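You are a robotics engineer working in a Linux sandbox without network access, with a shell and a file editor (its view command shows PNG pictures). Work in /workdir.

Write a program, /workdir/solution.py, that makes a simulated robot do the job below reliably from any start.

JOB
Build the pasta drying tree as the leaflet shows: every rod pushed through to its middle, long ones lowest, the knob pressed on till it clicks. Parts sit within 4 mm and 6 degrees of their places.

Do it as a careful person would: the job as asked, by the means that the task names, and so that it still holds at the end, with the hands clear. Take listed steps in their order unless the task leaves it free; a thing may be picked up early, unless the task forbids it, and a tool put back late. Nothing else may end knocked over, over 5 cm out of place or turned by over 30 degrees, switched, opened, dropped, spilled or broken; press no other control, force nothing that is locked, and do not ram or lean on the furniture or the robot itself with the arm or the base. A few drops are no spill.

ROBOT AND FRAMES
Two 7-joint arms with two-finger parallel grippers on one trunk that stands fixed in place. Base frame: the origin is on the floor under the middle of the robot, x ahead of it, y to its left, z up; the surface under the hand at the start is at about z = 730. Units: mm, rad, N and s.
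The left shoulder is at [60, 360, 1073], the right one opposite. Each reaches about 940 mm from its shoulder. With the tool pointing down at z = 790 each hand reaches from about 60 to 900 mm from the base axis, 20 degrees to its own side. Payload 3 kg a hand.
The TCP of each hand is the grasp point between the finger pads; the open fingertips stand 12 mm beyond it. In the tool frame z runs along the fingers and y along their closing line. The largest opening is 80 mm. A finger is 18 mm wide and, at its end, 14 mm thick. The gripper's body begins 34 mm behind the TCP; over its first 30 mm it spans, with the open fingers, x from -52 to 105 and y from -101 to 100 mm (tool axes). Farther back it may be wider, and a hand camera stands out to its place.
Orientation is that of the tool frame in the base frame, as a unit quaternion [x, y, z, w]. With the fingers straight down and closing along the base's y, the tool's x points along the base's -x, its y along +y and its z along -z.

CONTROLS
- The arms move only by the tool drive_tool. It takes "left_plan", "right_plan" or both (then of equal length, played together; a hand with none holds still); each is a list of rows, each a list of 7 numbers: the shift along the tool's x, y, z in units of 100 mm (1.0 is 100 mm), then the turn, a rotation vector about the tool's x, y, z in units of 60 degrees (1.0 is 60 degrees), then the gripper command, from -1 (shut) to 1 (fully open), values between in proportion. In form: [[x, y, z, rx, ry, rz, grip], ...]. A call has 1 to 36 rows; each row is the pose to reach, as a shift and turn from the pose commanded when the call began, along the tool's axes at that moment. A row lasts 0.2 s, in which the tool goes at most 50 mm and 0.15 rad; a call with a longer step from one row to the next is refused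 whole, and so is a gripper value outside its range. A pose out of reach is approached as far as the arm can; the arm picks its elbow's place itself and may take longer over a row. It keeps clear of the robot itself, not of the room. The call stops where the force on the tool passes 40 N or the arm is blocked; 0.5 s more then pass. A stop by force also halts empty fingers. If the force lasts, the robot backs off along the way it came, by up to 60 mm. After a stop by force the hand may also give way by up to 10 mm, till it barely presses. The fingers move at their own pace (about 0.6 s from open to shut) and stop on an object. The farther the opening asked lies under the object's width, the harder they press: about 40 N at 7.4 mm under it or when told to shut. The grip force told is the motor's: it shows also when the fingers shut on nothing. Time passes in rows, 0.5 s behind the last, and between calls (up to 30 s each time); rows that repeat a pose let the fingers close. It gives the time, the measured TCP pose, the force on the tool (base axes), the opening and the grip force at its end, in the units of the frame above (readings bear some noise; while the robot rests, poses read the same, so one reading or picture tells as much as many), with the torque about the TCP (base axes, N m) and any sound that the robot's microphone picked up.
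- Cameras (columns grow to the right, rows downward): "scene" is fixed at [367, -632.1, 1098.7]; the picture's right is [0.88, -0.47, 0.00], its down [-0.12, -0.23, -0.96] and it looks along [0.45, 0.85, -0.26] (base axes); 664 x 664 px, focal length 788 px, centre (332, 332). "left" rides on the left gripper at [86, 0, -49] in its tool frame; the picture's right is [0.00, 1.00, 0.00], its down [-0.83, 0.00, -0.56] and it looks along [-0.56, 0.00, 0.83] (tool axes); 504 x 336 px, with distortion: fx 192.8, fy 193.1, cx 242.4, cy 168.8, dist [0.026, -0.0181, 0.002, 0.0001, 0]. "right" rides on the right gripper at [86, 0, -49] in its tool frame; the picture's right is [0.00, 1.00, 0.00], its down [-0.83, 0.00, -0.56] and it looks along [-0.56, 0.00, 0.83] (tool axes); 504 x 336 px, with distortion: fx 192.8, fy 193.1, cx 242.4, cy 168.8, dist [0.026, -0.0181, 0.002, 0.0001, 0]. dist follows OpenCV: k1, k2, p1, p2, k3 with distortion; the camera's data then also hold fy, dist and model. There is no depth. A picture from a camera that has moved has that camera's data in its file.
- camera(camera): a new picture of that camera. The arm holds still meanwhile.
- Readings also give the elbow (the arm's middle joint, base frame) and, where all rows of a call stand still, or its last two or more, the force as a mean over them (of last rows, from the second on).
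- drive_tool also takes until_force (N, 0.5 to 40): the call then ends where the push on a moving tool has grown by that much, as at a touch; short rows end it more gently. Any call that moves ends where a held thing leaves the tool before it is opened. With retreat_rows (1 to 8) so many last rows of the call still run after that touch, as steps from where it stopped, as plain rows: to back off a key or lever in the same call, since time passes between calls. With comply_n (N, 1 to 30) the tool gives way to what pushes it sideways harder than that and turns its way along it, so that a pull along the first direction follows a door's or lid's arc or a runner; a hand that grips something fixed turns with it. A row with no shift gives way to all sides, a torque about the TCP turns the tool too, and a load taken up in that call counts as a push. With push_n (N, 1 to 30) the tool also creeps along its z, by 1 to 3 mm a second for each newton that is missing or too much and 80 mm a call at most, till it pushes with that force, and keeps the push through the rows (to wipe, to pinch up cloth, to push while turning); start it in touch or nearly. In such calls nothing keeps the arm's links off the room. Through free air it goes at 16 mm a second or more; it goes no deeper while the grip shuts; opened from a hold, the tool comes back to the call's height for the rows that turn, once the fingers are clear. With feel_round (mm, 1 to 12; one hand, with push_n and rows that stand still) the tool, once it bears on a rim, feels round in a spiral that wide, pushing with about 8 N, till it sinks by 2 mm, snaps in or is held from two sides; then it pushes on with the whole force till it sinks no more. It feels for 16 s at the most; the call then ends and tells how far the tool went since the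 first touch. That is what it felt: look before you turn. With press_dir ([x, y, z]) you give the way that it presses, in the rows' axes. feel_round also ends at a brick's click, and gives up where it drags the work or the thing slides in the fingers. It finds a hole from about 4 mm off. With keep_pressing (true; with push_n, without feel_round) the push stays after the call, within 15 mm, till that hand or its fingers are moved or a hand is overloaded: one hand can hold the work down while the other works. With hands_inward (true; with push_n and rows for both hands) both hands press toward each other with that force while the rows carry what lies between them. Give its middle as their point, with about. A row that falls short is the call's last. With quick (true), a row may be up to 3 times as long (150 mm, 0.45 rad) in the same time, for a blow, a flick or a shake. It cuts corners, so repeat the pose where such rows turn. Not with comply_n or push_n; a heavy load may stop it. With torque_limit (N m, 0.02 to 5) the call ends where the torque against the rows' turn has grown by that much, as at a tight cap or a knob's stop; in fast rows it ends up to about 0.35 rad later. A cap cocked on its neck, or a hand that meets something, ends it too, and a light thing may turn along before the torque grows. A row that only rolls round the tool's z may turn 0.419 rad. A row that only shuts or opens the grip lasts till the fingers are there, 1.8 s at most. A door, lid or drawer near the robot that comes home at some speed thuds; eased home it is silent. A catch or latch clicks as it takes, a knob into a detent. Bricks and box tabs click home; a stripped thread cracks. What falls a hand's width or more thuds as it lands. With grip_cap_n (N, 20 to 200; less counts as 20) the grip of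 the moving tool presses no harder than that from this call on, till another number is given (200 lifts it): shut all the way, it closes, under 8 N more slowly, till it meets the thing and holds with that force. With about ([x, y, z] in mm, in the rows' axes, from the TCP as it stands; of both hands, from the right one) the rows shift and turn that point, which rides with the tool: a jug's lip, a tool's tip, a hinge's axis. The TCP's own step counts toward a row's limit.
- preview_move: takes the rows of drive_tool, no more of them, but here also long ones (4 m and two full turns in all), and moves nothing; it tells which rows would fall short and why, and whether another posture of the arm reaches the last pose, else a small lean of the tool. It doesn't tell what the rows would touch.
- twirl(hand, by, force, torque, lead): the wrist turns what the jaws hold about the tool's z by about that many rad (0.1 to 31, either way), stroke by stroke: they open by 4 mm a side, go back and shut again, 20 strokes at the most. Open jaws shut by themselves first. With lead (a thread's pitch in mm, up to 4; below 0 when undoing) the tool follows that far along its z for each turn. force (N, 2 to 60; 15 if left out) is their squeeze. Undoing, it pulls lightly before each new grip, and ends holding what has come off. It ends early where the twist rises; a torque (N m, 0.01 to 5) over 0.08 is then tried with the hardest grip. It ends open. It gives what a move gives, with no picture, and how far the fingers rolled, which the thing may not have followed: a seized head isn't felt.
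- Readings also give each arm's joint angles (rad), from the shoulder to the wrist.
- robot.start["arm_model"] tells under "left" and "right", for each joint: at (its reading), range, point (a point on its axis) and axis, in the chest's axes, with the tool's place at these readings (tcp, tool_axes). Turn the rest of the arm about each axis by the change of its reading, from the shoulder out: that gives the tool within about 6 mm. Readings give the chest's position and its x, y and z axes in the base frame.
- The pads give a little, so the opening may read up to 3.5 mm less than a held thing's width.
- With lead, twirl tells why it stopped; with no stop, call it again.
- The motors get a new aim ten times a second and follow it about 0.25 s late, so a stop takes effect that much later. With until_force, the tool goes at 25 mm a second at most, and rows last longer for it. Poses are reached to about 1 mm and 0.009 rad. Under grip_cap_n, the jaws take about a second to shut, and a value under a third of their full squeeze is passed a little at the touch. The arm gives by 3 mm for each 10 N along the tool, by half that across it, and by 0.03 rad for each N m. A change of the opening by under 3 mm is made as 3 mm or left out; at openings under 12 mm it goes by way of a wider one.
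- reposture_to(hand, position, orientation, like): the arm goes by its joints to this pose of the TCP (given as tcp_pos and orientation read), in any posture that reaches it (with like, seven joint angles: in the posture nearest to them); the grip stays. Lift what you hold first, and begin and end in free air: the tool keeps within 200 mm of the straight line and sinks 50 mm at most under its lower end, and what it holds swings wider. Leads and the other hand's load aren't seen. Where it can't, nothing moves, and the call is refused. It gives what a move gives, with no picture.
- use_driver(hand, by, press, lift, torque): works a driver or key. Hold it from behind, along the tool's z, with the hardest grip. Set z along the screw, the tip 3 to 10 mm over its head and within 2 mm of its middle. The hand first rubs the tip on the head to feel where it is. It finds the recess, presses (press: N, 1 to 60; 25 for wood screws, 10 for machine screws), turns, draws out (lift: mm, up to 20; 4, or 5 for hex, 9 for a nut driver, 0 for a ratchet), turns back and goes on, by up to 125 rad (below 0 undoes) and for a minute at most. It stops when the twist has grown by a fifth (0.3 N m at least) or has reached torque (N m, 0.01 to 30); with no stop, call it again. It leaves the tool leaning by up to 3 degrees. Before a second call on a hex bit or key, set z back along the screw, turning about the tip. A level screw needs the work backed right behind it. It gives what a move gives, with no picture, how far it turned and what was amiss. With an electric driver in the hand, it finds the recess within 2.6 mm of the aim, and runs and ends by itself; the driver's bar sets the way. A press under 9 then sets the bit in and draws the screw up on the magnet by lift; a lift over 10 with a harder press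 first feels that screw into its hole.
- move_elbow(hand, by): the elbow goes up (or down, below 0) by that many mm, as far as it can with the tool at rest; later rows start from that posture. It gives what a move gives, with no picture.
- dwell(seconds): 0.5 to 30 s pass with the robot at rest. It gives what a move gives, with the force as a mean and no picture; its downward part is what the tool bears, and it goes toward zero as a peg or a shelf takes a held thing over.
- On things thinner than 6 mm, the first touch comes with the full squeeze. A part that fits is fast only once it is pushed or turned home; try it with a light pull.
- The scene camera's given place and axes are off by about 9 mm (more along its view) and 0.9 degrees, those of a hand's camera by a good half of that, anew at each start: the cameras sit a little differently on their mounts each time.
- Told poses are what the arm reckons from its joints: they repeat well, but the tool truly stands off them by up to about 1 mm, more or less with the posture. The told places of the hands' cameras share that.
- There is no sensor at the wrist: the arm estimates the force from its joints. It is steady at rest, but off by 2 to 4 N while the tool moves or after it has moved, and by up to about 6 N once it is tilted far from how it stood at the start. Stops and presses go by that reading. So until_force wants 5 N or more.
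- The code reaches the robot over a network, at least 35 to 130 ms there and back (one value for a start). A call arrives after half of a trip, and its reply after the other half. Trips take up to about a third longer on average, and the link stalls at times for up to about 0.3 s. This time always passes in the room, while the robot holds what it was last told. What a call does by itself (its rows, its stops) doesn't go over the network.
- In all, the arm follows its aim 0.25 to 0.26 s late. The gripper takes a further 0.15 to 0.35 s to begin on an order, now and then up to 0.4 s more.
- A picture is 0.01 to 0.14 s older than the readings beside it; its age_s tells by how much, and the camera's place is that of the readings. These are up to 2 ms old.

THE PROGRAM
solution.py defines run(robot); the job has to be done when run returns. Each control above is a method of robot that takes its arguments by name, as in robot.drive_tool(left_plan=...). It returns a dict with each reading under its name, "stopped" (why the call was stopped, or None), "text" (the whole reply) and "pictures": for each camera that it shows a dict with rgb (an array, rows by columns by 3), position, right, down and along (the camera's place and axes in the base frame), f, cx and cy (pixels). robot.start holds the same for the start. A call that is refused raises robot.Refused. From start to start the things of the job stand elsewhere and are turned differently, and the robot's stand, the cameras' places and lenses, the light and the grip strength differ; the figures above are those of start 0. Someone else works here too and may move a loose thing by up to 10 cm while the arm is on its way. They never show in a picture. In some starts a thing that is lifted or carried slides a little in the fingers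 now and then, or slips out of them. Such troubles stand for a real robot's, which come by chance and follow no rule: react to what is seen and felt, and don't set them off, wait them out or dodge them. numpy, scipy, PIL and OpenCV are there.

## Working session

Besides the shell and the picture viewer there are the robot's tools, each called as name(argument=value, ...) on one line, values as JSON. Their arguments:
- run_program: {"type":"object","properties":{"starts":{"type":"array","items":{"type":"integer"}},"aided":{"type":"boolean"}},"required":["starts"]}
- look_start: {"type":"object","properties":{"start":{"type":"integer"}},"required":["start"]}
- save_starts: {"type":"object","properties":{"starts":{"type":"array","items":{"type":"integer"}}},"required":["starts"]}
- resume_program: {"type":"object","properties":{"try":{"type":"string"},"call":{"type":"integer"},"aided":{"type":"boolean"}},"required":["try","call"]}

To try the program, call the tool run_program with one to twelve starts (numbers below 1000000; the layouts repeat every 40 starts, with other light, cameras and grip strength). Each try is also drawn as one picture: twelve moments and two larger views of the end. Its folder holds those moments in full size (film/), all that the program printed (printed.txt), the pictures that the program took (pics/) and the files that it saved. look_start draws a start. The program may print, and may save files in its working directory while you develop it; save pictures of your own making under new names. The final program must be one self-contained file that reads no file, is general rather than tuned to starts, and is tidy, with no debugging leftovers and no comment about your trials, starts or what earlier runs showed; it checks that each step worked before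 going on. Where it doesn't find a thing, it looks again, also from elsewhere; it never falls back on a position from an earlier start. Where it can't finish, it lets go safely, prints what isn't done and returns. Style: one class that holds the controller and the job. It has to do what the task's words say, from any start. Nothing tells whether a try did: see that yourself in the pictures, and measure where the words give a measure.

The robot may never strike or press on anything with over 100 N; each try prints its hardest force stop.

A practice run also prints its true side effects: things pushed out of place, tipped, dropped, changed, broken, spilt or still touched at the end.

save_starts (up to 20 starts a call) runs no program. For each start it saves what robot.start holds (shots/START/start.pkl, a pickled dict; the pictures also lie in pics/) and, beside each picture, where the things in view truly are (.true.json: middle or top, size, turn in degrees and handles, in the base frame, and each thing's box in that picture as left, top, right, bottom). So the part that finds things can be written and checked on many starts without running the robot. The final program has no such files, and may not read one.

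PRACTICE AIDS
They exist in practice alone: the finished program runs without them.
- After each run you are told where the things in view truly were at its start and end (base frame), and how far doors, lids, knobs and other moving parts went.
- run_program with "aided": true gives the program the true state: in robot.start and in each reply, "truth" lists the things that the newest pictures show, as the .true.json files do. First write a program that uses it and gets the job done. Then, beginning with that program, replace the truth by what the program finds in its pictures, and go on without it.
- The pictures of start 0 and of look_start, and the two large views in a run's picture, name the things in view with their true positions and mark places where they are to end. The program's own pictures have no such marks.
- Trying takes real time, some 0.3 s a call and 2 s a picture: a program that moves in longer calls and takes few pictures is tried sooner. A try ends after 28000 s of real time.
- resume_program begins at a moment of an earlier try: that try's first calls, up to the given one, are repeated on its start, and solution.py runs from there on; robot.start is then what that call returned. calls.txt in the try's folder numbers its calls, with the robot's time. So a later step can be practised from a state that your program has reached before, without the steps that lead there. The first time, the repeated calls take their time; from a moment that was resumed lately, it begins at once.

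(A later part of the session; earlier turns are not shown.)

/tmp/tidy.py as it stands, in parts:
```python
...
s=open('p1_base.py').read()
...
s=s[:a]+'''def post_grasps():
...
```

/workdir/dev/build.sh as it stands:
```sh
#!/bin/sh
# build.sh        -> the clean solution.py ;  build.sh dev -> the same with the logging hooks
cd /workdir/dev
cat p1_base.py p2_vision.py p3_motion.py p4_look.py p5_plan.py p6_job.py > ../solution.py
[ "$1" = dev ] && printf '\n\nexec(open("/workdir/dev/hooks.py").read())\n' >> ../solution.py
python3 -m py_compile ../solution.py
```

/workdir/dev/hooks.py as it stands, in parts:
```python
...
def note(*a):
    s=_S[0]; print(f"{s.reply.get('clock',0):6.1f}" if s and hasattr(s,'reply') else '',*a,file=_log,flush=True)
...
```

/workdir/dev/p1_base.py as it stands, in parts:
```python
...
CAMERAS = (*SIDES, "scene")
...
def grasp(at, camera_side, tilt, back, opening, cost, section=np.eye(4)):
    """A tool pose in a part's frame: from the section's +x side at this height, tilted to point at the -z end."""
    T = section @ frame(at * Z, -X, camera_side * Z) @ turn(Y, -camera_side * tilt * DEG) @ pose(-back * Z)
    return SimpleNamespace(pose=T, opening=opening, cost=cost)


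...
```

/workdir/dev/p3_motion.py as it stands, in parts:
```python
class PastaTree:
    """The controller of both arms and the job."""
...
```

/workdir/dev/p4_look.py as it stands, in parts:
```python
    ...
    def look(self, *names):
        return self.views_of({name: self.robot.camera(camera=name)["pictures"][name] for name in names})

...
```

```bash
cd /workdir && cat dev/p6_job.py
```

```text
    # ------------------------------------------------------------ handling parts

    def holds(self, arm, kind):
        low, high = GRIP_WIDTH[kind]
        return low < arm.width < high

    def take(self, plan):
        """Grasps a part as planned, following it with the hand's camera on the way down."""
        arm, part, grip = plan.arm, plan.part, plan.grasp.pose
        part.pose = plan.turned
        self.set_jaws(arm, plan.grasp.opening)
        self.approach(arm, plan)
        trust = 0.15 if part.kind == "post" else 0.04  # From close by, the post's ends are hard to tell apart.
        for back in (HOVER / 2, 0):
            views = self.look(arm.side, self.other(arm).side, "scene")
            score = max(refit(views, part, RESTING, self.parts, trust), support(views[:1], part, self.parts)[0])
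            distance, angle = apart(part.pose @ grip, plan.tools[1])
            if score < SEEN[part.kind] or distance > 12 or angle > 0.25:
                raise Setback(f"the {part.kind} part has been moved")
            goal = part.pose @ grip @ pose(-back * Z)
            arrived = self.line(arm, goal, 10, until_force=20 if part.kind == "post" else 12)
            if not arrived and apart(arm.tool, goal)[0] > 5:
                plan.grasp.cost += 3
                raise Setback(f"the hand did not get down to the {part.kind} part")
        self.set_jaws(arm, 0)
        if not self.holds(arm, part.kind):
            plan.grasp.cost += 3
            raise Setback(f"the fingers missed the {part.kind} part")
        part.pose, part.hand, arm.held, arm.origin = inv(grip), arm, part, arm.aim
        loosened(part)

    def see_held(self, part):
        """Sees how a rod or the post sits in the fingers."""
        before = part.pose
        if part.kind != "knob" and refit(self.look(*CAMERAS), part, FREE, self.parts) < SEEN[part.kind]:
            part.pose = before

    def lift(self, plan):
        """Lifts what the hand has grasped; a rod that then hangs at the fingertips is put back."""
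        arm, part = plan.arm, plan.part
        way = (plan.tools[2] - plan.tools[1])[:3, 3]
        if not self.line(arm, shifted(arm.aim, way), 12) or not self.holds(arm, part.kind):
            raise Setback(f"the {part.kind} part did not come up")
        self.see_held(part)
        if part.kind in ROD_LENGTH and bite(part.pose) < min(bite(inv(plan.grasp.pose)) - 2, 4.5):
            self.line(arm, arm.origin, 10, until_force=6)
            self.let_go(arm)
            raise Setback(f"the {part.kind} part has slid to the fingertips")

    def let_go(self, arm):
        if arm.held is not None:
            arm.held.pose = arm.tool @ arm.held.pose
            arm.held.hand = arm.held = None
        self.set_jaws(arm, max(arm.width + 18, arm.opening, 28))
        self.withdraw(arm)

    def plan_held(self, arm, seats):
        blocks = self.obstacles(arm, [self.other(arm)])
        return self.plan_placing(arm, inv(arm.held.pose), arm.width + 18, seats, blocks)[0]

    def lay_down(self, arm, seats=None):
        """Lays the held part on one of the seats; else on a free place of the board, or a rod where it came from."""
        origin = arm.origin @ arm.held.pose
        back = new_seat(shifted(origin, 12 * Z), shifted(origin, LIFT * Z), 12 * (arm.held.kind not in ROD_LENGTH))
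        plan = self.plan_held(arm, seats or [back, *self.resting_seats(arm.held)])
        if plan is None:
            raise Setback(f"there is no place to lay the {arm.held.kind} part down")
        self.approach(arm, plan)
        self.line(arm, shifted(plan.tools[1], -15 * Z), 10, until_force=6)
        self.let_go(arm)

    def set_fingertips(self, part, points, leans):
        """Takes shut fingers to 30 mm over one of these points of a part. Gives the arm and its pose at the touch."""
        ends = [(frame(point, -Z, way) @ turn(Y, lean), lean) for point in points for way in ring(24) for lean in leans]
        seats = [new_seat(end, shifted(end, 30 * Z), lean / 0.2) for end, lean in ends]
        options = [(self.plan_placing(arm, pose(-12 * Z), 0, seats, self.obstacles(arm, (part, self.other(arm)))), arm)
                   for arm in self.arms.values()]
        (plan, _), arm = min(options, key=lambda option: option[0][1])
        if plan is None:
            raise Setback(f"no hand can get at the {part.kind} part")
        self.set_jaws(arm, 0)
        self.approach(arm, plan)
        return arm, plan.tools[1]

    def drag(self, post):
        """Draws the lying post towards a shoulder by its top, as far as that leaves room for a finger beside it."""
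        points = apply(post.pose, np.outer(range(30, 190, 30), Z)) + POST_HALF * Z - 2 * X
        things = blocks_of(part for part in self.parts if part is not post)[int(points[0, 2] > BOARD_Z + 26):]
        shape = moved_balls(post.pose, part_balls("post"))
        shifts = np.array([(x, y, 0, 0) for x in range(-70, 21) for y in range(-120, 121, 10)])
        gaps = clearance(shape + np.linspace(0 * shifts, shifts, 5)[..., None, :], things)
        shifts = shifts[(gaps.min(0) > min(gaps[0, 0], 3) - 1) & (gaps[-1] > self.random.uniform(11, 14)), :3]
        if not len(shifts):
            raise Setback("there is no room to draw the post to")
        arm, touch = self.set_fingertips(post, points, (0.3, 0.5, 0.7, 0.8))
        shift = shifts[np.linalg.norm(touch[:3, 3] + shifts - arm.shoulder, axis=1).argmin()]
        self.line(arm, shifted(touch, 6 * Z), 6, until_force=6)
        self.line(arm, shifted(arm.aim, shift), 3, push_n=4, press_dir=(-touch[2, :3]).tolist())
        arm.aim = arm.tool
        self.line(arm, shifted(arm.aim, LIFT * Z), 10)
        post.pose = shifted(post.pose, shift)

    def move_over(self, part):
        """Lays a part where it can be grasped better."""
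        seats = self.resting_seats(part)
        plan, _ = self.plan_picking(part, seats)
        if plan is not None:
            self.take(plan)
            self.lift(plan)
            self.lay_down(plan.arm, seats)
        elif part.kind == "post" and abs(part.pose[2, 2]) < 0.2:
            self.drag(part)
        else:
            raise Setback(f"no hand can get at the {part.kind} part")
        if refit(self.look(*CAMERAS), part, FREE, self.parts) < SEEN[part.kind]:
            raise Setback(f"the {part.kind} part is not where it was put")

    def align(self, step, arm, seat, out, earlier=()):
        """Steers the held part into line with its hole, about so far out. Gives the way out and how far out it is."""
        part = arm.held
        lead = pose(-Z * {"post": TENON_LENGTH, "knob": 0}.get(step.kind, min(out, step.depth - POST_HALF)))
        for trial in range(6):
            # Most of the tool's error is new with each move, so the part is reckoned from near the aim.
            now = between(arm.aim, arm.tool, 0.3) @ inv(arm.tool) @ self.measure(step, part, trial == 0, earlier)
            if step.kind in ROD_LENGTH and out > step.depth and bite(part.pose) < 2.5:
                raise Setback(f"the {part.kind} part has slid to the fingertips")
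            goal = self.find(step.base).pose @ seat
            if step.kind in ROUND:  # A rod has to go in level even where the post leans.
                goal = frame(goal[:3, 3], goal[:3, 2] * (1, 1, step.kind == "knob"), now[:3, 0])
            goal = goal @ pose(out * Z)
            miss = step_of(inv(goal @ lead) @ now @ lead)
            slack = 0.5 + 0.3 * trial
            aside, askew = np.linalg.norm(miss[:2]), np.linalg.norm(miss[3:]) / (4 if step.kind == "knob" else 1)
            if aside < slack and askew < slack * DEG and abs(miss[2]) < 3:
                return goal[:3, 2], out + miss[2]
            tool = between(now, goal, 0.7 if trial > 1 else 1) @ inv(now) @ arm.aim
            path = self.sweep(arm, arm.q, [tool, shifted(tool, -out * goal[:3, 2])])
            blocks = self.obstacles(arm, [self.other(arm)])
            if path is None or self.room(arm, path, hand_balls(arm.width), blocks).min() < 0:
                raise Setback(f"the {part.kind} part has turned too far in the fingers")
            if not self.line(arm, tool, 8, until_force=10):
                raise Setback(f"the hand stopped on its way to the {step.base}")
        raise Setback(f"the {part.kind} part does not come into line")

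    def slide(self, step, arm, axis, out, goal):
        """Slides the held part along the axis from so far out to the goal. Gives how far out it then is."""
        before = self.find("foot").pose
        self.line(arm, shifted(arm.aim, (goal - out) * axis), 6, until_force=7 if step.kind in ROD_LENGTH else 12)
        out = self.standing_out(step, arm, axis)
        self.shoved += (self.find("foot").pose - before)[:2, 3]
        return out

    def feel_in(self, step, arm, axis):
        """Feels round for the hole with a held part that bears on its rim. Gives how far out it then is."""
        self.drive(arm, [arm.aim] * 2, push_n=10, feel_round=3, press_dir=(-axis @ arm.aim[:3, :3]).tolist())
        arm.aim = arm.tool
        return self.standing_out(step, arm, axis)

    def standing_out(self, step, arm, axis):
        if not self.holds(arm, step.kind):
            raise Setback(f"the {step.kind} part has slipped out")
        now = self.measure(step, arm.held)
        return (now - self.find(step.base).pose @ step.place)[:3, 3] @ axis

    def enter(self, step, arm):
        """Brings the held part a little way into its hole. Gives its seat, the way out and how far out it is."""
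        plan = self.plan_held(arm, self.seats_for(step, arm.held))
        if plan is None:
            raise Setback(f"the {step.kind} part can't be put in with this grasp")
        seat = inv(self.find(step.base).pose) @ plan.seat.pose
        inside = step.depth - (15 if step.kind in ROD_LENGTH else 4.5)
        self.approach(arm, plan)
        self.watch(step, arm)
        for trial in range(3):
            earlier = []
            if trial or step.kind == "knob":
                earlier = self.look(self.other(arm).side)
                self.watch(step, arm, anew=True)
            axis, out = self.align(step, arm, seat, step.depth + 6, earlier)
            off_axis = np.linalg.norm(apply(inv(arm.held.pose), MOUNT[:3, 3])[:2])
            if step.kind in ROD_LENGTH and off_axis < 15 and not trial:
                continue  # The hand's own camera sees the rod end-on, so it takes two views from the side.
            clear = arm.aim
            try:
                before, out = step.depth, self.slide(step, arm, axis, out, step.depth - 8)
                if step.kind == "post" and out > step.depth - 6:
                    before = out = self.feel_in(step, arm, axis)
                while inside <= out < before - 1.5:  # The post gives within its play before a part slides.
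                    before, out = out, self.slide(step, arm, axis, out, max(out - 8, inside - 5))
                if out < inside:
                    return seat, axis, out
            except Setback:
                self.line(arm, shifted(clear, 10 * axis), 6)
                raise
            self.line(arm, shifted(clear, 10 * axis), 6)
            arm.aim = arm.tool
        raise Setback(f"the {step.kind} part does not go into its hole")

    def push_home(self, step, arm, seat, axis, out):
        """Pushes a part that has entered its hole to its place, and the knob on till it clicks."""
        if step.kind == "knob":
            self.line(arm, shifted(arm.aim, -out * axis), 3)
            for _ in range(7):
                if self.clicked or arm.force @ axis > 28 or not self.line(arm, shifted(arm.aim, -3 * axis), 3):
                    break
            self.line(arm, shifted(arm.aim, max((arm.tool - arm.aim)[:3, 3] @ axis - 2, 0) * axis), 5)
            return
        beyond, stroke, halts = 2.0 * (step.kind == "post"), 24, 0
        while abs(out) > 0.8 + beyond / 4 and halts < 3:
            goal = np.sign(out) * max(abs(out) - stroke, -beyond)
            before, out = out, self.slide(step, arm, axis, out, goal)
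            jammed = abs(out - goal) > 4
            askew = misfit(step, self.find(step.base).pose, self.place_of(arm.held))[2] > 2.5 * DEG
            stroke, halts = 10 if jammed else min(2 * stroke, 36), halts + (jammed or abs(before) < 4)
            if jammed or askew and abs(out) > 4:  # A part that is askew jams and shoves the foot along.
                axis, out = self.align(step, arm, seat, out)

    def press_knob(self, knob):
        """Presses on the knob's tip with shut fingers."""
        arm, touch = self.set_fingertips(knob, apply(knob.pose, [KNOB_OUTLINE[-1, 0] * Z]), (0, 0.2, 0.4))
        stopped = not self.line(arm, shifted(touch, -25 * Z), 3, until_force=34)
        self.clicked |= stopped and apart(arm.tool, touch)[0] < 8 or arm.force[2] > 30
        self.line(arm, shifted(arm.aim, 50 * Z), 10)

    # ------------------------------------------------------------ the job

    def part_in(self, step):
        """The resting part that is in this step's hole, and how far it stands out."""
        for base, part in itertools.product(self.parts, repeat=2):
            if (base.kind, part.kind) == (step.base, step.kind) and base.hand is None and part.hand is None:
                out, aside, angle = misfit(step, base.pose, part.pose)
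                if abs(out) < step.depth - 2 and aside < 8 and angle < 14 * DEG:
                    return part, out
        return None, np.inf

    def seated(self):
        return [part for part, _ in map(self.part_in, STEPS) if part is not None]

    def is_done(self, step):
        return abs(self.part_in(step)[1]) < 2.8 and (self.clicked or step.kind != "knob")

    def is_covered(self, part):
        """Whether a rod lies across this part and would be lifted with it."""
        rods = [rod for rod in self.parts if rod.kind in ROD_LENGTH and rod is not part]
        return clearance(moved_balls(shifted(part.pose, 12 * Z), part_balls(part.kind)), blocks_of(rods)) < 0

    def fetch(self, step):
        """Lifts a loose part for a step in a grasp that suits its place. Gives the plan."""
        for arm in self.arms.values():
            if arm.held is not None:
                self.lay_down(arm)
        loose = [part for part in self.parts if part.kind == step.kind and not among(part, self.seated())]
        if not loose:
            raise Setback(f"the {step.kind} part is not to be seen")
        loose = [part for part in loose if not self.is_covered(part)] or loose
        for limit in (20 if step.kind == "post" else np.inf, np.inf, np.inf):
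            options = [self.plan_picking(part, self.seats_for(step, part), limit=limit) for part in loose]
            plan, _ = min(options, key=lambda option: option[1])
            if plan is not None:
                self.take(plan)
                self.lift(plan)
                return plan
            self.move_over(loose[0])
        raise Setback(f"the {step.kind} part can't be grasped")

    def knob_is_free(self, knob):
        """Whether a hand will still get at the knob with ease once the post and the rods are in."""
        resting, foot = self.parts, self.find("foot").pose
        self.parts = [part for part in resting if part.kind not in ("post", *ROD_LENGTH)]
        self.parts += [new_part(step.kind, foot @ step.place) for step in STEPS[:-1]]
        plan, _ = self.plan_picking(knob, self.seats_for(STEPS[-1], knob), limit=6.5)
        self.parts = resting
        return plan is not None

    def free_knob(self):
        """Moves the knob aside if the tree would be in its way."""
        knob = next((part for part in self.parts if part.kind == "knob"), None)
        if knob and not self.part_in(STEPS[-1])[0] and all(arm.held is None for arm in self.arms.values()):
            while self.knob_moves < 4 and not self.knob_is_free(knob):
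                self.knob_moves += 1
                self.move_over(knob)

    def do(self, step):
        """Does one step, or mends it where the part is in its hole but not home."""
        part, out = self.part_in(step)
        if part is None:
            self.clicked &= step.kind != "knob"
            plan = self.fetch(step)
            arm = plan.arm
            try:
                seat, axis, out = self.enter(step, arm)
            except Setback:
                for choice in (arm, plan.grasp):
                    choice.cost += 1.5 * self.holds(arm, step.kind)
                raise
            arm.cost = self.other(arm).cost = 0.0
        elif step.kind == "knob":
            return self.press_knob(part)
        else:
            base = self.find(step.base).pose
            plan, _ = self.plan_picking(part, shift=-out * (base @ step.place)[:3, 2])
            if plan is None:
                raise Setback(f"no hand can get at the {step.kind} part")
            arm, seat = plan.arm, nearest(step.place @ symmetries(step.kind), inv(base) @ plan.turned)
            self.take(plan)
        held = arm.held
        try:
            if part is not None:
                self.watch(step, arm)
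                now = self.measure(step, held, True)
                axis, out = self.align(step, arm, seat, (inv(self.find(step.base).pose @ seat) @ now)[2, 3])
            self.push_home(step, arm, seat, axis, out)
        finally:
            self.let_go(arm)
        self.measure(step, held)

    def recover(self):
        """After a setback: an empty hand opens and draws back, and a loaded one lays its part down."""
        for arm in sorted(self.arms.values(), key=lambda arm: arm.held is not None):
            self.set_jaws(arm, arm.opening)
            if arm.held is not None and self.holds(arm, arm.held.kind):
                if arm.held.kind == "post":  # It may have slid into its socket.
                    self.line(arm, shifted(arm.aim, (TENON_LENGTH + 10) * Z), 10)
                self.see_held(arm.held)
                with contextlib.suppress(Setback):
                    self.lay_down(arm)
                self.set_jaws(arm, arm.opening)
                if arm.held is None or self.holds(arm, arm.held.kind):
                    continue
            self.let_go(arm)

    def run(self):
        best, stalls = -1, 0
        for attempt in range(30):
            try:
                self.survey(attempt)
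                if all(map(self.is_done, STEPS)):
                    break
                if not self.is_done(STEPS[1]):
                    self.free_knob()
                for step in STEPS:
                    for _ in range(3):
                        if not self.is_done(step):
                            self.do(step)
                    if not self.is_done(step):
                        raise Setback(f"{step.name} did not work")
            except Setback as setback:
                print(f"Setback: {setback}; looking again.")
                self.recover()
            done = sum(map(self.is_done, STEPS))
            best, stalls = max(best, done), (stalls + 1) * (done <= best)
            if stalls == 7 or np.linalg.norm(self.shoved) > 45:
                break
        self.finish()

    def finish(self):
        """Lowers and lets go what is still held, takes the hands clear and tells what is not done."""
        for arm in self.arms.values():
            if arm.held is not None:
                self.line(arm, shifted(arm.aim, (TABLE_Z - arm.aim[2, 3]) * Z), 10, until_force=6)
                self.let_go(arm)
            try:
                self.park(arm)
            except Setback as setback:
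                print(f"While clearing the hands: {setback}.")
        undone = [step.name for step in STEPS if not self.is_done(step)]
        print("Not done: " + "; ".join(undone) if undone else "The drying tree is built.")


def run(robot):
    PastaTree(robot).run()
```

```bash
cd /workdir/dev && cat > extra.py <<'EOF'
def _fin(s,plan):
    PastaTree.lift0(s,plan)
    note('LIFTED',plan.arm.width); print('lifted',plan.arm.width,plan.grasp.cost)
    if sys._getframe(1).f_code.co_name!='move_over': raise SystemError
PastaTree.lift0=PastaTree.lift; PastaTree.lift=_fin
def _truth(s):
    r=s.robot.camera(camera='scene'); return [(t['centre'],t.get('tilt')) for t in r['truth'] if 'post' in t['name']]
PastaTree._truth=_truth
PastaTree.line0=PastaTree.line
def _l(s,arm,tool,*a,**k):
    r=PastaTree.line0(s,arm,tool,*a,**k)
    if sys._getframe(1).f_code.co_name=='drag': note('  dragline',tool[:3,3],'->',arm.tool[:3,3],'F',arm.force,s.reply['stopped'],s._truth()); s.look(*CAMERAS)
    return r
PastaTree.line=_l
PastaTree.run0=PastaTree.run
def _run(s):
    try: s.run0()
    except SystemError: pass
PastaTree.run=_run
EOF
./build.sh dev; cat hooks.py; cat p5_plan.py; cat p1_base.py
```

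```text
import pickle,time,traceback,sys,os
_log=open('log.txt','w'); _S=[None]; _dump=open('dump2.pkl','wb'); _N=[0]
np.set_printoptions(precision=1,suppress=True,linewidth=200)
def note(*a):
    s=_S[0]; print(f"{s.reply.get('clock',0):6.1f}" if s and hasattr(s,'reply') else '',*a,file=_log,flush=True)
def _wrap(name,after=None,before=None):
    f=getattr(PastaTree,name)
    def g(s,*a,**k):
        if before: before(s,*a,**k)
        t=time.process_time(); r=f(s,*a,**k); s._dt=time.process_time()-t
        if after: after(s,r,*a,**k)
        return r
    setattr(PastaTree,name,g)
def _state(s): return dict(parts=[(p.kind,p.pose,p.hand and p.hand.side) for p in s.parts],cams={k:(c.pose,c.gain) for k,c in s.cameras.items()},arms={k:(a.tool,a.q,a.width,a.opening,a.aim) for k,a in s.arms.items()})
def _views(s,pictures): s._n=_N[0]; _N[0]+=1; pickle.dump((pictures,_state(s)),_dump); _dump.flush()
_wrap('views_of',before=_views)
def _look(s,r,*n): s._v=r
_wrap('look',_look)
_refit=refit
def refit(views,part,leeway,scenery,trust=.04):
    b=part.pose; r=_refit(views,part,leeway,scenery,trust); d=step_of(inv(b)@part.pose)
    if len(views)<5 or r<.36 or np.linalg.norm(d[:3])>3: note(f' refit#{_S[0]._n} {part.kind} {"held" if part.hand else ""} s={r:.2f} n={support(views,part,scenery)[1]} moved',d[:3],d[3:]/DEG)
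    return r
def _meas(s,r,step,part,*a):
    base=s.find(step.base); o,a,g=misfit(step,base.pose,r); v=s._v
    lead=step.depth-POST_HALF if step.kind in ROD_LENGTH else TENON_LENGTH*(step.kind=='post')
    L=inv(base.pose@step.place)@r; tip=apply(L,-lead*Z)
    note(f' meas#{s._n} out={o:.1f} tip',tip[:2],f'ang={g/DEG:.2f} s',*(f'{support([w],t,s.parts)[0]:.2f}/{support([w],t,s.parts)[1]}' for t in (part,base) for w in v),'base',(base.pose@step.place)[:3,3],'F',part.hand.force if part.hand else '')
_wrap('measure',_meas)
def _drv(s,r,arm,tools,**k):
    h=re.findall('heard:.*',s.reply['text'])
    if not r or h: note(' drive',arm.side,r,str(s.reply['stopped'])[:90],h,'F',arm.force,'left %.1f'%apart(arm.tool,tools[-1])[0],'w',arm.width,[l for l in s.reply['text'].split('\n') if 'reach' in l][:1])
_wrap('drive',_drv)
def _pp(s,r,part,seats=None,shift=None,limit=None):
    p=r[0]
    if p is None: note(f'plan {part.kind} NONE {s._dt:.0f}s'); return
    G=p.grasp.pose; note(f"plan {part.kind} {p.arm.side} at{G[2,3]:.0f} tilt{np.degrees(np.arcsin(-G[2,2])):.0f} cam{np.sign(G[2,0]):+.0f} lean{np.degrees(np.arcsin(p.tools[1][2,1])):.0f} op{p.grasp.opening:.0f} c{r[1]:.1f} {s._dt:.0f}s at",p.tools[1][:3,3])
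_wrap('plan_picking',_pp)
_wrap('take',lambda s,r,p:note(' took w',p.arm.width,'err',(p.arm.tool-p.tools[1])[:3,3]))
_wrap('do',before=lambda s,st:note('DO',st.name))
_wrap('lay_down',before=lambda s,*a:note('LAY DOWN'))
_wrap('press_knob',lambda s,r,k:note('pressed',s.clicked))
_wrap('watch',lambda s,r,st,a,**x:note(f' watch {s._dt:.0f}s cam',(s.other(a).aim@MOUNT)[:3,3],'holder z',a.aim[:3,2]))
_wrap('survey',lambda s,r,a:note(f'SURVEY {s._dt:.0f}s',[(p.kind,*apply(p.pose,Z*{'post':99,'knob':20.5}.get(p.kind,0)).round().astype(int).tolist()) for p in s.parts[1:]],[round(float(s.part_in(st)[1]),1) for st in STEPS]))
def _rt(s,r,arm,goal):
    if arm.held is not None: note(f' route {s._dt:.0f}s',None if r is None else [(T@arm.held.pose)[:3,3].round().astype(int).tolist() for T in link_poses(arm.shoulder,np.r_[[arm.q],r])[:,7]])
_wrap('route',_rt)
_wrap('recover',before=lambda s:note('SETBACK',sys.exc_info()[1],[f.name for f in traceback.extract_tb(sys.exc_info()[2]) if f.name!='g'][1:]))
def run(robot):
    s=_S[0]=PastaTree(robot)
    exec(open('/workdir/dev/extra.py').read(),globals(),{'s':s})
    pickle.dump(robot.start,_dump); s.run()
    import resource; note('maxrss',resource.getrusage(resource.RUSAGE_SELF).ru_maxrss>>10)

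    # ------------------------------------------------------------ planning

    def find(self, kind):
        return next(part for part in self.parts if part.kind == kind)

    def seats_for(self, step, part):
        """The poses in which a step's part may end, each with the pose from which it goes in; a long way costs more."""
        ends = self.find(step.base).pose @ step.place @ symmetries(step.kind)
        starts = ends @ pose((step.depth + STAND_OFF) * Z)
        ways = np.linalg.norm((starts - self.place_of(part))[:, :3, 3], axis=1)
        return [new_seat(end, start, (way - ways.min()) / 130) for end, start, way in zip(ends, starts, ways)]

    def resting_seats(self, part):
        """Poses just above free places on the board where a part can be laid down."""
        board, foot = self.find("board").pose, self.find("foot").pose
        others = [other for other in self.parts if other is not part]
        things = [shape for other in others for shape in part_blocks(other.kind, self.place_of(other))][1:]
        if part.kind == "knob":
            things.append(block(foot, (0, 0, 0), (0, 0, 200), ROD_LENGTH["green"] / 2))
        middle, height = middle_of(part.kind, np.eye(4)), {"post": POST_HALF, "knob": 15}.get(part.kind, ROD_RADIUS)
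        seats = []
        for x, y, way in itertools.product(range(-110, 60, 40), range(-330, 331, 30), ring(8)):
            T = board @ frame((x, y, height + 12), way, Z) @ pose(-middle)
            shape = moved_balls(T, part_balls(part.kind))
            if (abs(apply(inv(board), shape[:, :3])[:, :2]) < np.subtract(BOARD_HALF, 5)).all():
                cost = tightness(clearance(shape, things), 50) + x / 100 + 1.1 + self.random.random()
                cost += (part.kind == "knob") * 1.5 * (1 + way[0])
                rolled = [T @ turn(Z, roll * DEG) for roll in range(0, 360, 90 if part.kind == "post" else 360)]
                seats += [new_seat(end, shifted(end, LIFT * Z), cost) for end in rolled]
        return sorted(seats, key=lambda seat: seat.cost)[:48]

    def plan_placing(self, arm, grip, opening, seats, blocks):
        """The seat that suits this grip best, with the tool's poses and first posture, and its cost."""
        starts, ends = (np.array([getattr(seat, end) for seat in seats]) @ grip for end in ("start", "pose"))
        aways = ends @ pose(-HOVER * Z)
        sweep = np.r_[np.linspace(starts, ends, 5), np.linspace(ends, aways, 4)[1:]]
        gaps = clearance(moved_balls(sweep, hand_balls(opening)), blocks).min(0)
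        crossing = np.maximum((ends - starts)[:, 1, 3] * np.sign(arm.shoulder[1]), 0)
        costs = tightness(gaps - 3, 20) + crossing / 60

        def search(seat, tools):
            bound = max(least_strain(arm, tool) for tool in tools[:2])
            yield bound
            q, cost = self.posture_for(arm, tools, blocks)
            yield max(cost - bound, 0)
            return SimpleNamespace(seat=seat, tools=tools, q=q)

        options = zip(seats, costs, starts, ends, aways)
        return cheapest((seat.cost + cost, search(seat, tools)) for seat, cost, *tools in options)

    def plan_picking(self, part, seats=None, shift=None, limit=np.inf):
        """The arm and grasp by which a part is best lifted and brought to one of the seats, or else shifted.

        Under the tree a part is drawn back along the fingers instead of straight up.
        """
        blocks = self.obstacles(self.arms["left"], (part, self.arms["right"]))
        own = part_blocks(part.kind, part.pose)
        grasps = grasps_of(part.kind)
        upright = part.pose if part.kind == "post" else frame(part.pose[:3, 3], part.pose[:3, 2], Z + 0.01 * X)

        @functools.cache
        def placing_cost(side, k):
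            grip = inv(squared(inv(grasps[k].pose))) if part.kind == "post" else grasps[k].pose
            return self.plan_placing(self.arms[side], grip, grasps[k].opening, seats, blocks)[1] if seats else 0

        def search(arm, k, T):
            tool = T @ grasps[k].pose
            bound = least_strain(arm, tool)
            yield bound
            hover = tool @ pose(-HOVER * Z)
            ends = [shifted(tool, LIFT * Z), shifted(hover, 5 * Z)] if seats else [shifted(tool, shift)]
            sweep = np.linspace(tool, [hover, *ends], 5)
            gaps = clearance(moved_balls(sweep, hand_balls(grasps[k].opening)), blocks).min(0)
            costs = tightness(np.minimum(gaps[1:], gaps[0]), 10) + 2 * np.arange(len(ends))
            tools = [hover, tool, ends[costs.argmin()]]
            yield costs.min()
            yield tightness(clearance(moved_balls(tool, PALM), own) - 3, 12)
            yield placing_cost(arm.side, k)
            q, cost = self.posture_for(arm, tools, blocks)
            yield max(cost - bound, 0)
            return SimpleNamespace(arm=arm, part=part, turned=T, grasp=grasps[k], tools=tools, q=q)

        searches = []
        for T in upright @ symmetries(part.kind):
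            for k, option in enumerate(grasps):
                closing, pointing = T[2, :3] @ option.pose[:3, 1:3]
                if abs(closing) < 0.72 and pointing < 0.1:
                    cost = option.cost + 5 * closing ** 2
                    searches += [(arm.cost + cost, search(arm, k, T)) for arm in self.arms.values()]
        return cheapest(searches, limit)
"""Builds the pasta drying tree: post into the foot, six rods from the bottom up, knob on top.

Units are mm, rad and N. A pose is a 4 x 4 matrix in the robot's base frame.
"""
import contextlib
import functools
import heapq
import itertools
import re
from types import SimpleNamespace

import cv2
import numpy as np
from scipy import ndimage
from scipy.sparse import csgraph
from scipy.spatial import KDTree
from scipy.spatial.distance import cdist
from scipy.spatial.transform import Rotation

X, Y, Z = np.eye(3)
DEG = np.pi / 180
SIDES = ("left", "right")
CAMERAS = (*SIDES, "scene")
Setback = RuntimeError  # Raised where a step did not work and the parts have to be looked at again.

# ---------------------------------------------------------------- the kit
# Foot: origin in the middle of its top, x along the long side of the socket.
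FOOT_HALF, FOOT_HEIGHT = 70.0, 30.0
SOCKET_HALF, SOCKET_BEVEL = (14.25, 10.25), 2.0
# Post: origin on the shoulder that rests on the foot, z up to the peg, x as the foot's.
POST_HALF, POST_LENGTH = 16.0, 210.0
TENON_HALF, TENON_LENGTH = (14.0, 10.0), 24.0
PEG_RADIUS, PEG_LENGTH = 5.0, 12.0
BORE_RADIUS, BORE_BEVEL = 5.3, 1.7
# The bores from the bottom up: height, the post's axis that they follow, and their rod's colour.
BORES = ((80.0, 1, "green"), (102.0, 0, "green"), (124.0, 1, "yellow"),
         (146.0, 0, "yellow"), (168.0, 1, "red"), (190.0, 0, "red"))
# Rod: origin in its middle, z along it.
ROD_RADIUS, ROD_TIP, ROD_BEVEL = 5.0, 30.0, 1.5
ROD_LENGTH = {"green": 260.0, "yellow": 220.0, "red": 180.0}
# Knob: origin in the middle of its bored end, z to its tip; outline as (z, radius).
KNOB_OUTLINE = np.array([(0, 12.1), (14, 12.1), (22, 15.8), (30, 15.1), (38, 8.3), (41.2, 1.5)])
KNOB_BALL = 26.0
ROUND = ("knob", *ROD_LENGTH)
TABLE_Z, BOARD_Z = 730.0, 742.0
BOARD_HALF = (150.0, 370.0)
# Board: origin in the middle of its top. On it stand a wooden holder and the rack's two rails (centre, half size).
BOARD_FITTINGS = (((29, 200, 10), (30, 28, 10)), ((58, -245, 6), (6, 118, 9)), ((-58, -245, 6), (6, 118, 9)))
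# Leaflet: origin in the middle of its lower edge, x away from the reader.
LEAFLET_HALF, LEAFLET_LEAN = (210.0, 148.5), 27 * DEG

# ---------------------------------------------------------------- poses


def among(thing, things):
    return any(thing is other for other in things)


def best_of(results):
    """From pairs of a score and a result, the result with the highest score."""
    return max(results, key=lambda pair: pair[0])[1]


def unit(v):
    v = np.asarray(v, float)
    return v / np.linalg.norm(v, axis=-1, keepdims=True)


def pose(position=(0, 0, 0), axes=np.eye(3)):
    T = np.eye(4)
    T[:3, :3], T[:3, 3] = axes, position
    return T


def turn(axis, angle):
    return pose(axes=Rotation.from_rotvec(np.asarray(axis, float) * angle).as_matrix())


def frame(position, z, x):
    """The pose with this z axis whose x axis is nearest to x."""
    z = unit(z)
    x = unit(x - z * np.dot(x, z))
    return pose(position, np.c_[x, np.cross(z, x), z])


def inv(T):
    return np.linalg.inv(T)


def apply(T, points):
    return np.asarray(points, float) @ T[:3, :3].T + T[:3, 3]


def shifted(T, shift):
    return pose(shift) @ T


def nudge(step):
    """The pose of a shift step[:3] and a rotation vector step[3:]."""
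    return pose(step[:3], Rotation.from_rotvec(step[3:]).as_matrix())


def step_of(T):
    return np.r_[T[:3, 3], Rotation.from_matrix(T[:3, :3]).as_rotvec()]


def apart(A, B):
    """Distance and angle between two poses."""
    step = step_of(inv(A) @ B)
    return np.linalg.norm(step[:3]), np.linalg.norm(step[3:])


def nearest(poses, T):
    """The one of these poses that is turned least against T."""
    return min(poses, key=lambda other: apart(other, T)[1])


def between(A, B, share):
    return A @ nudge(step_of(inv(A) @ B) * share)


def angle_between(a, b):
    return np.arccos(np.clip(np.dot(unit(a), unit(b)), -1, 1))


def swing(a, b):
    """The least turn that takes direction a to direction b."""
    axis = np.cross(a, b)
    return turn(axis / max(np.linalg.norm(axis), 1e-12), angle_between(a, b))


# ---------------------------------------------------------------- the arms
# Joint angles are those of the right arm; the left one reads the odd joints with the other sign.
JOINT_SIGN = {"left": np.array([-1, 1, -1, 1, -1, 1, -1]), "right": np.ones(7)}
LINKS = ((0, 0, 0), (0, 0, 0), (0, 0, 316), (82.5, 0, 0), (-82.5, 0, 384), (0, 0, 0), (-88, 0, 107))
FLANGE_TO_TCP = 100.0
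MOUNT = pose((86, 0, -49.1), np.c_[Y, unit((-0.8269, 0, -0.5623)), unit((-0.5623, 0, 0.8269))])


def spin(axis, angles):
    """Rotation matrices about y (axis 1) or z (axis 2) for an array of angles."""
    R = np.zeros(np.shape(angles) + (3, 3))
    i, j = (axis + 1) % 3, (axis + 2) % 3
    R[..., axis, axis] = 1
    R[..., i, i] = R[..., j, j] = np.cos(angles)
    R[..., j, i] = np.sin(angles)
    R[..., i, j] = -R[..., j, i]
    return R


def link_poses(shoulder, q):
    """Poses of the seven links and of the tool, for any array of joint vectors."""
    q = np.asarray(q, float)
    T = np.zeros(q.shape[:-1] + (8, 4, 4))
    T[..., 3, 3] = 1
    R, p = np.eye(3), shoulder
    for k, offset in enumerate(LINKS):
        p = p + R @ np.array(offset, float)
        R = R @ spin(2 - k % 2, q[..., k])
        T[..., k, :3, :3], T[..., k, :3, 3] = R, p
    T[..., 7, :3, :3], T[..., 7, :3, 3] = R, p + R[..., 2] * FLANGE_TO_TCP
    return T


def jacobian(links):
    """How the tool moves with each joint; shifts count in units of 300 mm."""
    axes = np.stack([links[..., k, :3, 2 - k % 2] for k in range(7)], -2)
    arms = links[..., 7:, :3, 3] - links[..., :7, :3, 3]
    return np.swapaxes(np.concatenate([np.cross(axes, arms) / 300, axes], -1), -1, -2)


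def postures(arm, tool, step=2 * DEG):
    """All joint vectors within the joints' ranges that reach the tool pose, by the last joint."""
< truncated lines 318-324 >
...angle_between(upper, fore) + np.arccos(np.clip(bend, -1, 1))
    in_fore = -(spin(1, -q4) @ upper + fore)
    in_wrist = -np.einsum("nji,nj->ni", R6, wrist)
    sine = -in_wrist[:, 1] / in_fore[:, 0]
    q5 = np.arcsin(np.clip(sine, -1, 1))
    q5 = np.where(flipped, np.pi - q5, q5)
    q6 = np.arctan2(in_fore[:, 0] * np.cos(q5), in_fore[:, 2]) - np.arctan2(in_wrist[:, 0], in_wrist[:, 2])
    R3 = R6 @ spin(1, -q6) @ spin(2, -q5) @ spin(1, -q4)
    q1, q3 = np.arctan2(R3[:, 1, 2], R3[:, 0, 2]), np.arctan2(R3[:, 2, 1], -R3[:, 2, 0])
    q = np.c_[q1, np.arccos(np.clip(R3[:, 2, 2], -1, 1)), q3, q4, q5, q6, q7][(abs(bend) < 1) & (abs(sine) < 1)]
    q = np.r_[q, q * (1, -1, 1, 1, 1, 1, 1) + np.pi * np.array((1, 0, 1, 0, 0, 0, 0))]
    q = (q - arm.low) % (2 * np.pi) + arm.low
    return q[(q < arm.high).all(1)]


def follow(arm, q, tools):
    """The joint vectors by which the arm follows these tool poses from q, or None if it can't."""
    path = []
    for tool in tools:
        for _ in range(12):
            links = link_poses(arm.shoulder, q)
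            error = np.r_[(tool[:3, 3] - links[7, :3, 3]) / 300,
                          Rotation.from_matrix(tool[:3, :3] @ links[7, :3, :3].T).as_rotvec()]
            if np.linalg.norm(error) < 3e-4:
                break
            J = jacobian(links)
            q = q + np.clip(J.T @ np.linalg.solve(J @ J.T + 2e-4 * np.eye(6), error), -0.3, 0.3)
        else:
            return None
        if (q < arm.low).any() or (q > arm.high).any():
            return None
        path.append(q)


def strain(arm, q):
    """How awkward postures are: joints near their ends, a stretched arm, an elbow low or inward."""
    room = np.minimum(q - arm.low, arm.high - q)
    elbow = link_poses(arm.shoulder, q)[..., 3, :3, 3] - arm.shoulder
    inward = -elbow[..., 1] * np.sign(arm.shoulder[1])
    return ((np.maximum(0.45 - room, 0) ** 2).sum(-1) * 12 + np.maximum(1.2 - q[..., 3], 0) ** 2 * 8
            + (np.maximum(inward - 130, 0) / 100) ** 2 + (np.maximum(120 - elbow[..., 2], 0) / 150) ** 2
            + 0.05 * (q[..., [0, 2]] ** 2).sum(-1) + 0.1 * q[..., 4] ** 2)


# ---------------------------------------------------------------- shapes and clearances
# The robot and what it holds are balls (x, y, z, radius); the room is made of rounded blocks.


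def balls(xs, ys, zs, radius):
    return np.array([(x, y, z, radius) for x in xs for y in ys for z in zs], float)


FINGER_PAD = np.r_[balls((-7, 0, 7), [2], (10, 3, -4), 2), balls((-7, 0, 7), [13.3], (10.5, 8, 5, 2, -1, -4), 2)]
FINGER_SHANK = [balls((-5.5, 5.5), [y], [z], 5) for y, z in ((13, -12), (18, -18), (21, -24), (21, -30))]
FINGER = np.vstack([FINGER_PAD, *FINGER_SHANK])
PALM = np.vstack([
    balls((-9, 9), np.linspace(-92, 92, 15), [-43], 9), balls([0], np.linspace(-78, 78, 9), [-62], 24),
    balls([0], np.linspace(-72, 72, 7), [-85], 31), balls([0], (-90, 90), (-62, -82, -104), 15),
    balls([-44], (-8, 8), (-49, -62, -76), 9), balls([91], [0], [-66], 21),
    balls([45], [0], [-85], 10), balls([62], [0], [-78], 10),
    balls([0], [0], (-120, -160), 48), balls([0], (-60, 60), [-122], 33)])
ARM = {2: balls([0], [0], (-190, -90, 0), 70), 3: balls([0], (-35, 35), [0], 68),
       4: np.r_[balls([0], [0], (-290, -210), 68), balls([0], (-55, 55), (-130, -65, 0), 56)],
       5: np.r_[balls([-44], [0], [0], 55), balls([-88], [0], (-35, 10), 52)]}


def hand_balls(opening):
    finger = FINGER + (0, opening / 2, 0, 0)
    return np.vstack([finger, finger * (1, -1, 1, 1), PALM])


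def moved_balls(T, shape):
    """The balls of a shape at one pose or at an array of poses."""
    centres = shape[:, :3] @ np.swapaxes(T[..., :3, :3], -1, -2) + T[..., None, :3, 3]
    return np.concatenate([centres, np.broadcast_to(shape[:, 3:], centres.shape[:-1] + (1,))], -1)


def arm_balls(links):
    return np.concatenate([moved_balls(links[..., k, :, :], shape) for k, shape in ARM.items()], -2)


def block(T, centre, half, radius=0.0):
    return T @ pose(centre), np.array(half, float), radius


def clearance(shape, blocks):
    """The least gap between balls (last two axes) and blocks; below 0 where they overlap."""
    centres = np.ascontiguousarray(shape.reshape(-1, 4)[:, :3].T)
    least = np.full(centres.shape[1], 500.0)
    for T, half, radius in blocks:
        out = abs(T[:3, :3].T @ (centres - T[:3, 3:])) - half[:, None]
        least = np.minimum(least, np.sqrt((np.maximum(out, 0) ** 2).sum(0)) + np.minimum(out.max(0), 0) - radius)
    return (least.reshape(shape.shape[:-1]) - shape[..., 3]).min(-1)


def arm_blocks(arm, q):
    """An arm with room to spare, as the other one sees it."""
    links = link_poses(arm.shoulder, q)
    return [block(links[7], (-10, 0, -72), (22, 82, 20), 22),
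            block(links[7], (0, 0, -10), (4, max(arm.opening, arm.width) / 2 + 18, 16), 10),
            block(links[7], (60, 0, -70), (30, 0, 0), 26), block(links[7], (0, 0, -185), (0, 0, 55), 65),
            block(links[5], (-30, 0, 0), (30, 0, 0), 95), block(links[4], (0, 0, -190), (0, 0, 190), 100),
            block(links[3], (0, 0, 0), (0, 20, 0), 85), block(links[2], (0, 0, -150), (0, 0, 150), 100)]


def finger_blocks(tool, width):
    blocks = []
    for side in (1, -1):
        shank = tool @ pose((0, side * (width / 2 + 11), -6)) @ turn(X, side * 25 * DEG)
        blocks.append(block(tool, (0, side * (width / 2 + 9), 2), (9, 6, 10), 1.5))
        blocks.append(block(shank, (0, 0, -16), (10.5, 6, 18), 1.5))
    return blocks


def part_blocks(kind, T):
    if kind == "board":
        return [block(T, (0, 0, -10), (*BOARD_HALF, 10))] + [block(T, centre, half) for centre, half in BOARD_FITTINGS]
    if kind == "foot":
        return [block(T, (0, 0, -FOOT_HEIGHT / 2), (FOOT_HALF, FOOT_HALF, FOOT_HEIGHT / 2))]
    if kind == "leaflet":
        return [block(T @ turn(Y, LEAFLET_LEAN), (1, 0, LEAFLET_HALF[1]), (1, *LEAFLET_HALF))]
    if kind == "post":
        return [block(T, (0, 0, POST_LENGTH / 2), (POST_HALF, POST_HALF, POST_LENGTH / 2)),
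                block(T, (0, 0, -TENON_LENGTH / 2), (*TENON_HALF, TENON_LENGTH / 2)),
                block(T, (0, 0, POST_LENGTH), (0, 0, PEG_LENGTH - PEG_RADIUS), PEG_RADIUS)]
    if kind == "knob":
        return [block(T, (0, 0, KNOB_BALL), (0, 0, 0), 15.5), block(T, (0, 0, 8), (3, 3, 1), 9)]
    return [block(T, (0, 0, 0), (0, 0, ROD_LENGTH[kind] / 2 - 3), ROD_RADIUS)]


def blocks_of(parts):
    """The blocks of resting parts."""
    return [shape for part in parts for shape in part_blocks(part.kind, part.pose)]


def middle_of(kind, T):
    return apply(T, {"post": POST_LENGTH / 2, "knob": KNOB_BALL}.get(kind, 0) * Z)


def part_balls(kind):
    if kind == "post":
        return np.vstack([balls((-10, 10), (-10, 10), np.linspace(6, POST_LENGTH - 6, 14), 6.5),
                          balls((-8, 8), (-4, 4), [6 - TENON_LENGTH], 6), balls([0], [0], [POST_LENGTH + 7], 5)])
    if kind == "knob":
        return np.r_[balls([0], [0], [KNOB_BALL], 15), balls((-5, 5), (-5, 5), [6], 6)]
    half = ROD_LENGTH[kind] / 2 - ROD_RADIUS
    return balls([0], [0], np.linspace(-half, half, int(half / 5)), ROD_RADIUS)


# ---------------------------------------------------------------- steps and grasps


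def new_step(name, kind, base, place, depth):
    """A step: the kind of part, what takes it, its place on that, and how far it slides in along its -z."""
    return SimpleNamespace(name=name, kind=kind, base=base, place=place, depth=depth)


STEPS = [new_step("the post into the foot", "post", "foot", np.eye(4), TENON_LENGTH),
         *(new_step(f"a {kind} rod into bore {number}", kind, "post", frame(height * Z, np.eye(3)[axis], Z),
                    ROD_LENGTH[kind] / 2 + POST_HALF) for number, (height, axis, kind) in enumerate(BORES, 1)),
         new_step("the knob onto the post", "knob", "post", pose(POST_LENGTH * Z), PEG_LENGTH)]
KIT = {"post": 1, "green": 2, "yellow": 2, "red": 2, "knob": 1}
GRIP_WIDTH = {"post": (26, 38), "knob": (20, 46), **dict.fromkeys(ROD_LENGTH, (5, 13))}
HOVER, LIFT, STAND_OFF = 80.0, 55.0, 28.0


def new_seat(end, start, cost):
    """A pose in which a part may end, with the pose from which it goes there in a straight line."""
    return SimpleNamespace(pose=end, start=start, cost=cost)


def symmetries(kind):
    """The turns that leave a part looking the same."""
    spins = [turn(Z, angle * DEG) for angle in range(0, 360, 180 if kind == "post" else 15)]
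    return spins + [turn(X, np.pi) @ T for T in spins if kind in ROD_LENGTH]


def misfit(step, base, T):
    """How far a part at T stands out of its place along the way in, how far aside, and by what angle."""
    local = inv(base @ step.place) @ T
    position, axis = local[:3, 3], local[:3, 2]
    if step.kind in ROD_LENGTH:
        return position[2], np.linalg.norm(np.cross(position, axis)), np.arccos(min(abs(axis[2]), 1))
    twist = np.arccos(min(abs(local[0, 0]), 1)) if step.kind == "post" else 0
    return position[2], np.linalg.norm(position[:2]), max(angle_between(axis, Z), twist)


def grasp(at, camera_side, tilt, back, opening, cost, section=np.eye(4)):
    """A tool pose in a part's frame: from the section's +x side at this height, tilted to point at the -z end."""
    T = section @ frame(at * Z, -X, camera_side * Z) @ turn(Y, -camera_side * tilt * DEG) @ pose(-back * Z)
    return SimpleNamespace(pose=T, opening=opening, cost=cost)


def squared(T):
    """The pose of a rod or the post in the tool's frame once the pads have set it square between them."""
    face = max(T[:3, :2].T, key=lambda axis: abs(axis[1]))
    pivot = pose(T[:3, 3] - T[:3, 2] * (T[:3, 2] @ T[:3, 3]))
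    T = pivot @ swing(face, Y * np.sign(face[1])) @ inv(pivot) @ T
    return shifted(T, -T[1, 3] * Y)


def bite(T):
    """How far inside the pads' outermost corner the axis of a rod at T in the tool's frame lies."""
    outward = np.cross(T[:3, 2], Y)
    outward *= np.sign(outward[2])
    return abs(outward) @ (9, 0, 12) - outward @ T[:3, 3]


def post_sections():
    """Ways of the jaws round the post's square: pose, how far the tool stands back, opening and cost.

    At the end of its reach the hand has to lean; then one fingertip meets a face, and the other pad
    overlaps the far upper edge. Where room is short, that fingertip shoves the post aside a little.
    """
    sections = [(np.eye(4), back, 2 * (POST_HALF + slack), (back / 8) ** 2 + (9 - slack) / 4)
                for back in (2, 7) for slack in (9, 5)]
    leans = [(lean, 0) for lean in (8, 13, 17, 20, 23, 26)] + list(itertools.product((23, 26, 29), (4, 7, 10)))
    for (lean, shove), overlap, way in itertools.product(leans, (3.3, 4.5, 8, 12), (1, -1)):
        cos, sin = np.cos(lean * DEG), np.sin(lean * DEG)
        tip = np.array((POST_HALF + 2, POST_HALF - (overlap + (2 * POST_HALF + 2) * sin) / cos))
        near, far = tip @ (cos, -sin), POST_HALF * (cos + sin) + 3
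        section = pose(-way * shove * Y) @ turn(Z, way * lean * DEG) @ pose(way * (near - far) / 2 * Y)
        cost = 1.5 + lean / 7 + (8 / overlap) ** 2 + shove / 5
        sections.append((section, 12 + tip @ (sin, cos), near + far, cost))
    return sections


def post_grasps():
    grasps, heights = [], (18, 40, 62, 84, 106, 130, 155, 185)
    for k, (section, back, opening, cost) in enumerate(post_sections()):
        tilts = range(-30, 61, 15) if k < 4 else (-15, 0, 15)
        for at, side, tilt, face in itertools.product(heights, (1, -1), tilts, (0, 90)):
            extra = ((at - 105) / 45) ** 2 + ((tilt - 15) / 40) ** 2 + (side < 0) * 0.3
            grasps.append(grasp(at, side, tilt, back, opening, cost + extra, turn(Z, face * DEG) @ section))
    return grasps


def knob_grasps():
    # How far the jaws are skewed against the knob's axis, where they meet it, its width there, and the cost.
    skewed = ((25, KNOB_BALL, 35, 4), (45, 19, 42, 8), (67, 20, 43, 7))
    ways = [(0, KNOB_BALL, 31, 0), (90, 20.5, 41, 5), *skewed, *((-skew, *rest) for skew, *rest in skewed)]
    return [grasp(0, side, tilt, back, width + 2 * slack,
                  cost + ((tilt - 30 * (abs(skew) < 40)) / 35) ** 2 + (back / 5) ** 2 + (9 - slack) / 4,
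                  pose(at * Z) @ turn(X, skew * DEG))
            for (skew, at, width, cost), side, tilt, back, slack in itertools.product(
                ways, (1, -1), (-50, -30, *range(-10, 71, 10)), (1, 4, 7.5), (9, 5))]


def rod_grasps(half):
    grasps = []
    for at, tilt, back, slack in itertools.product((66, 82, 90, 100, 112), (6, 15, 27), (3, 6, 8.5, 10), (9, 5)):
        if at < half - 7 and back < 9 + tilt / 10:
            cost = ((at - 80) / 25) ** 2 + ((tilt - 15) / 10) ** 2 + ((back - 3) / 4) ** 2 + (9 - slack) / 4
            grasps.append(grasp(at, 1, tilt, back, 2 * (ROD_RADIUS + slack), cost))
    # For a rod that lies flat in a tight place: anywhere along it, with the fingertips just under its axis.
    for at, side, tilt, slack in itertools.product(np.arange(half - 5, 0, -13), (1, -1), (-25, 0, 20, 35, 50), (7, 3)):
        back = 12 + (9 * abs(np.sin(tilt * DEG)) - 3.7) / np.cos(tilt * DEG)
        grasps.append(grasp(at, side, tilt, back, 2 * (ROD_RADIUS + slack), 7 + (tilt / 30) ** 2 + (9 - slack) / 4))
    return grasps


@functools.cache
def grasps_of(kind):
    return post_grasps() if kind == "post" else knob_grasps() if kind == "knob" else rod_grasps(ROD_LENGTH[kind] / 2)


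def tightness(gap, ample):
    """The cost of a small clearance."""
    return np.where(gap > 0.3, 6 * np.maximum(1 - gap / ample, 0) ** 2, np.inf)


def least_strain(arm, tool):
    return strain(arm, postures(arm, tool, 5 * DEG)).min(initial=np.inf)


def cheapest(searches, limit=np.inf):
    """The result and cost of the cheapest search under the limit, or None. A search is a cost so far and a
    generator that yields further costs and returns its result; it is run only while it is the cheapest."""
    heap = [(cost, k, search) for k, (cost, search) in enumerate(searches) if cost < limit]
    heapq.heapify(heap)
    while heap:
        cost, k, search = heapq.heappop(heap)
        try:
            cost += next(search)
        except StopIteration as end:
            return end.value, cost
        if cost < limit:
            heapq.heappush(heap, (cost, k, search))
    return None, np.inf


def open_path(length, is_open, tries):
    """The shortest path from node 0 to node 1 whose legs are all open, or None. Shut legs get the length 0."""
    for _ in range(tries):
        _, before = csgraph.dijkstra(length, indices=1, return_predecessors=True)
        if before[0] < 0:
            break
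        path = [0]
        while path[-1] != 1:
            path.append(before[path[-1]])
        shut = [(a, b) for a, b in zip(path, path[1:]) if not is_open(a, b)]
        if not shut:
            return path
        for a, b in shut:
            length[a, b] = length[b, a] = 0
    return None
```

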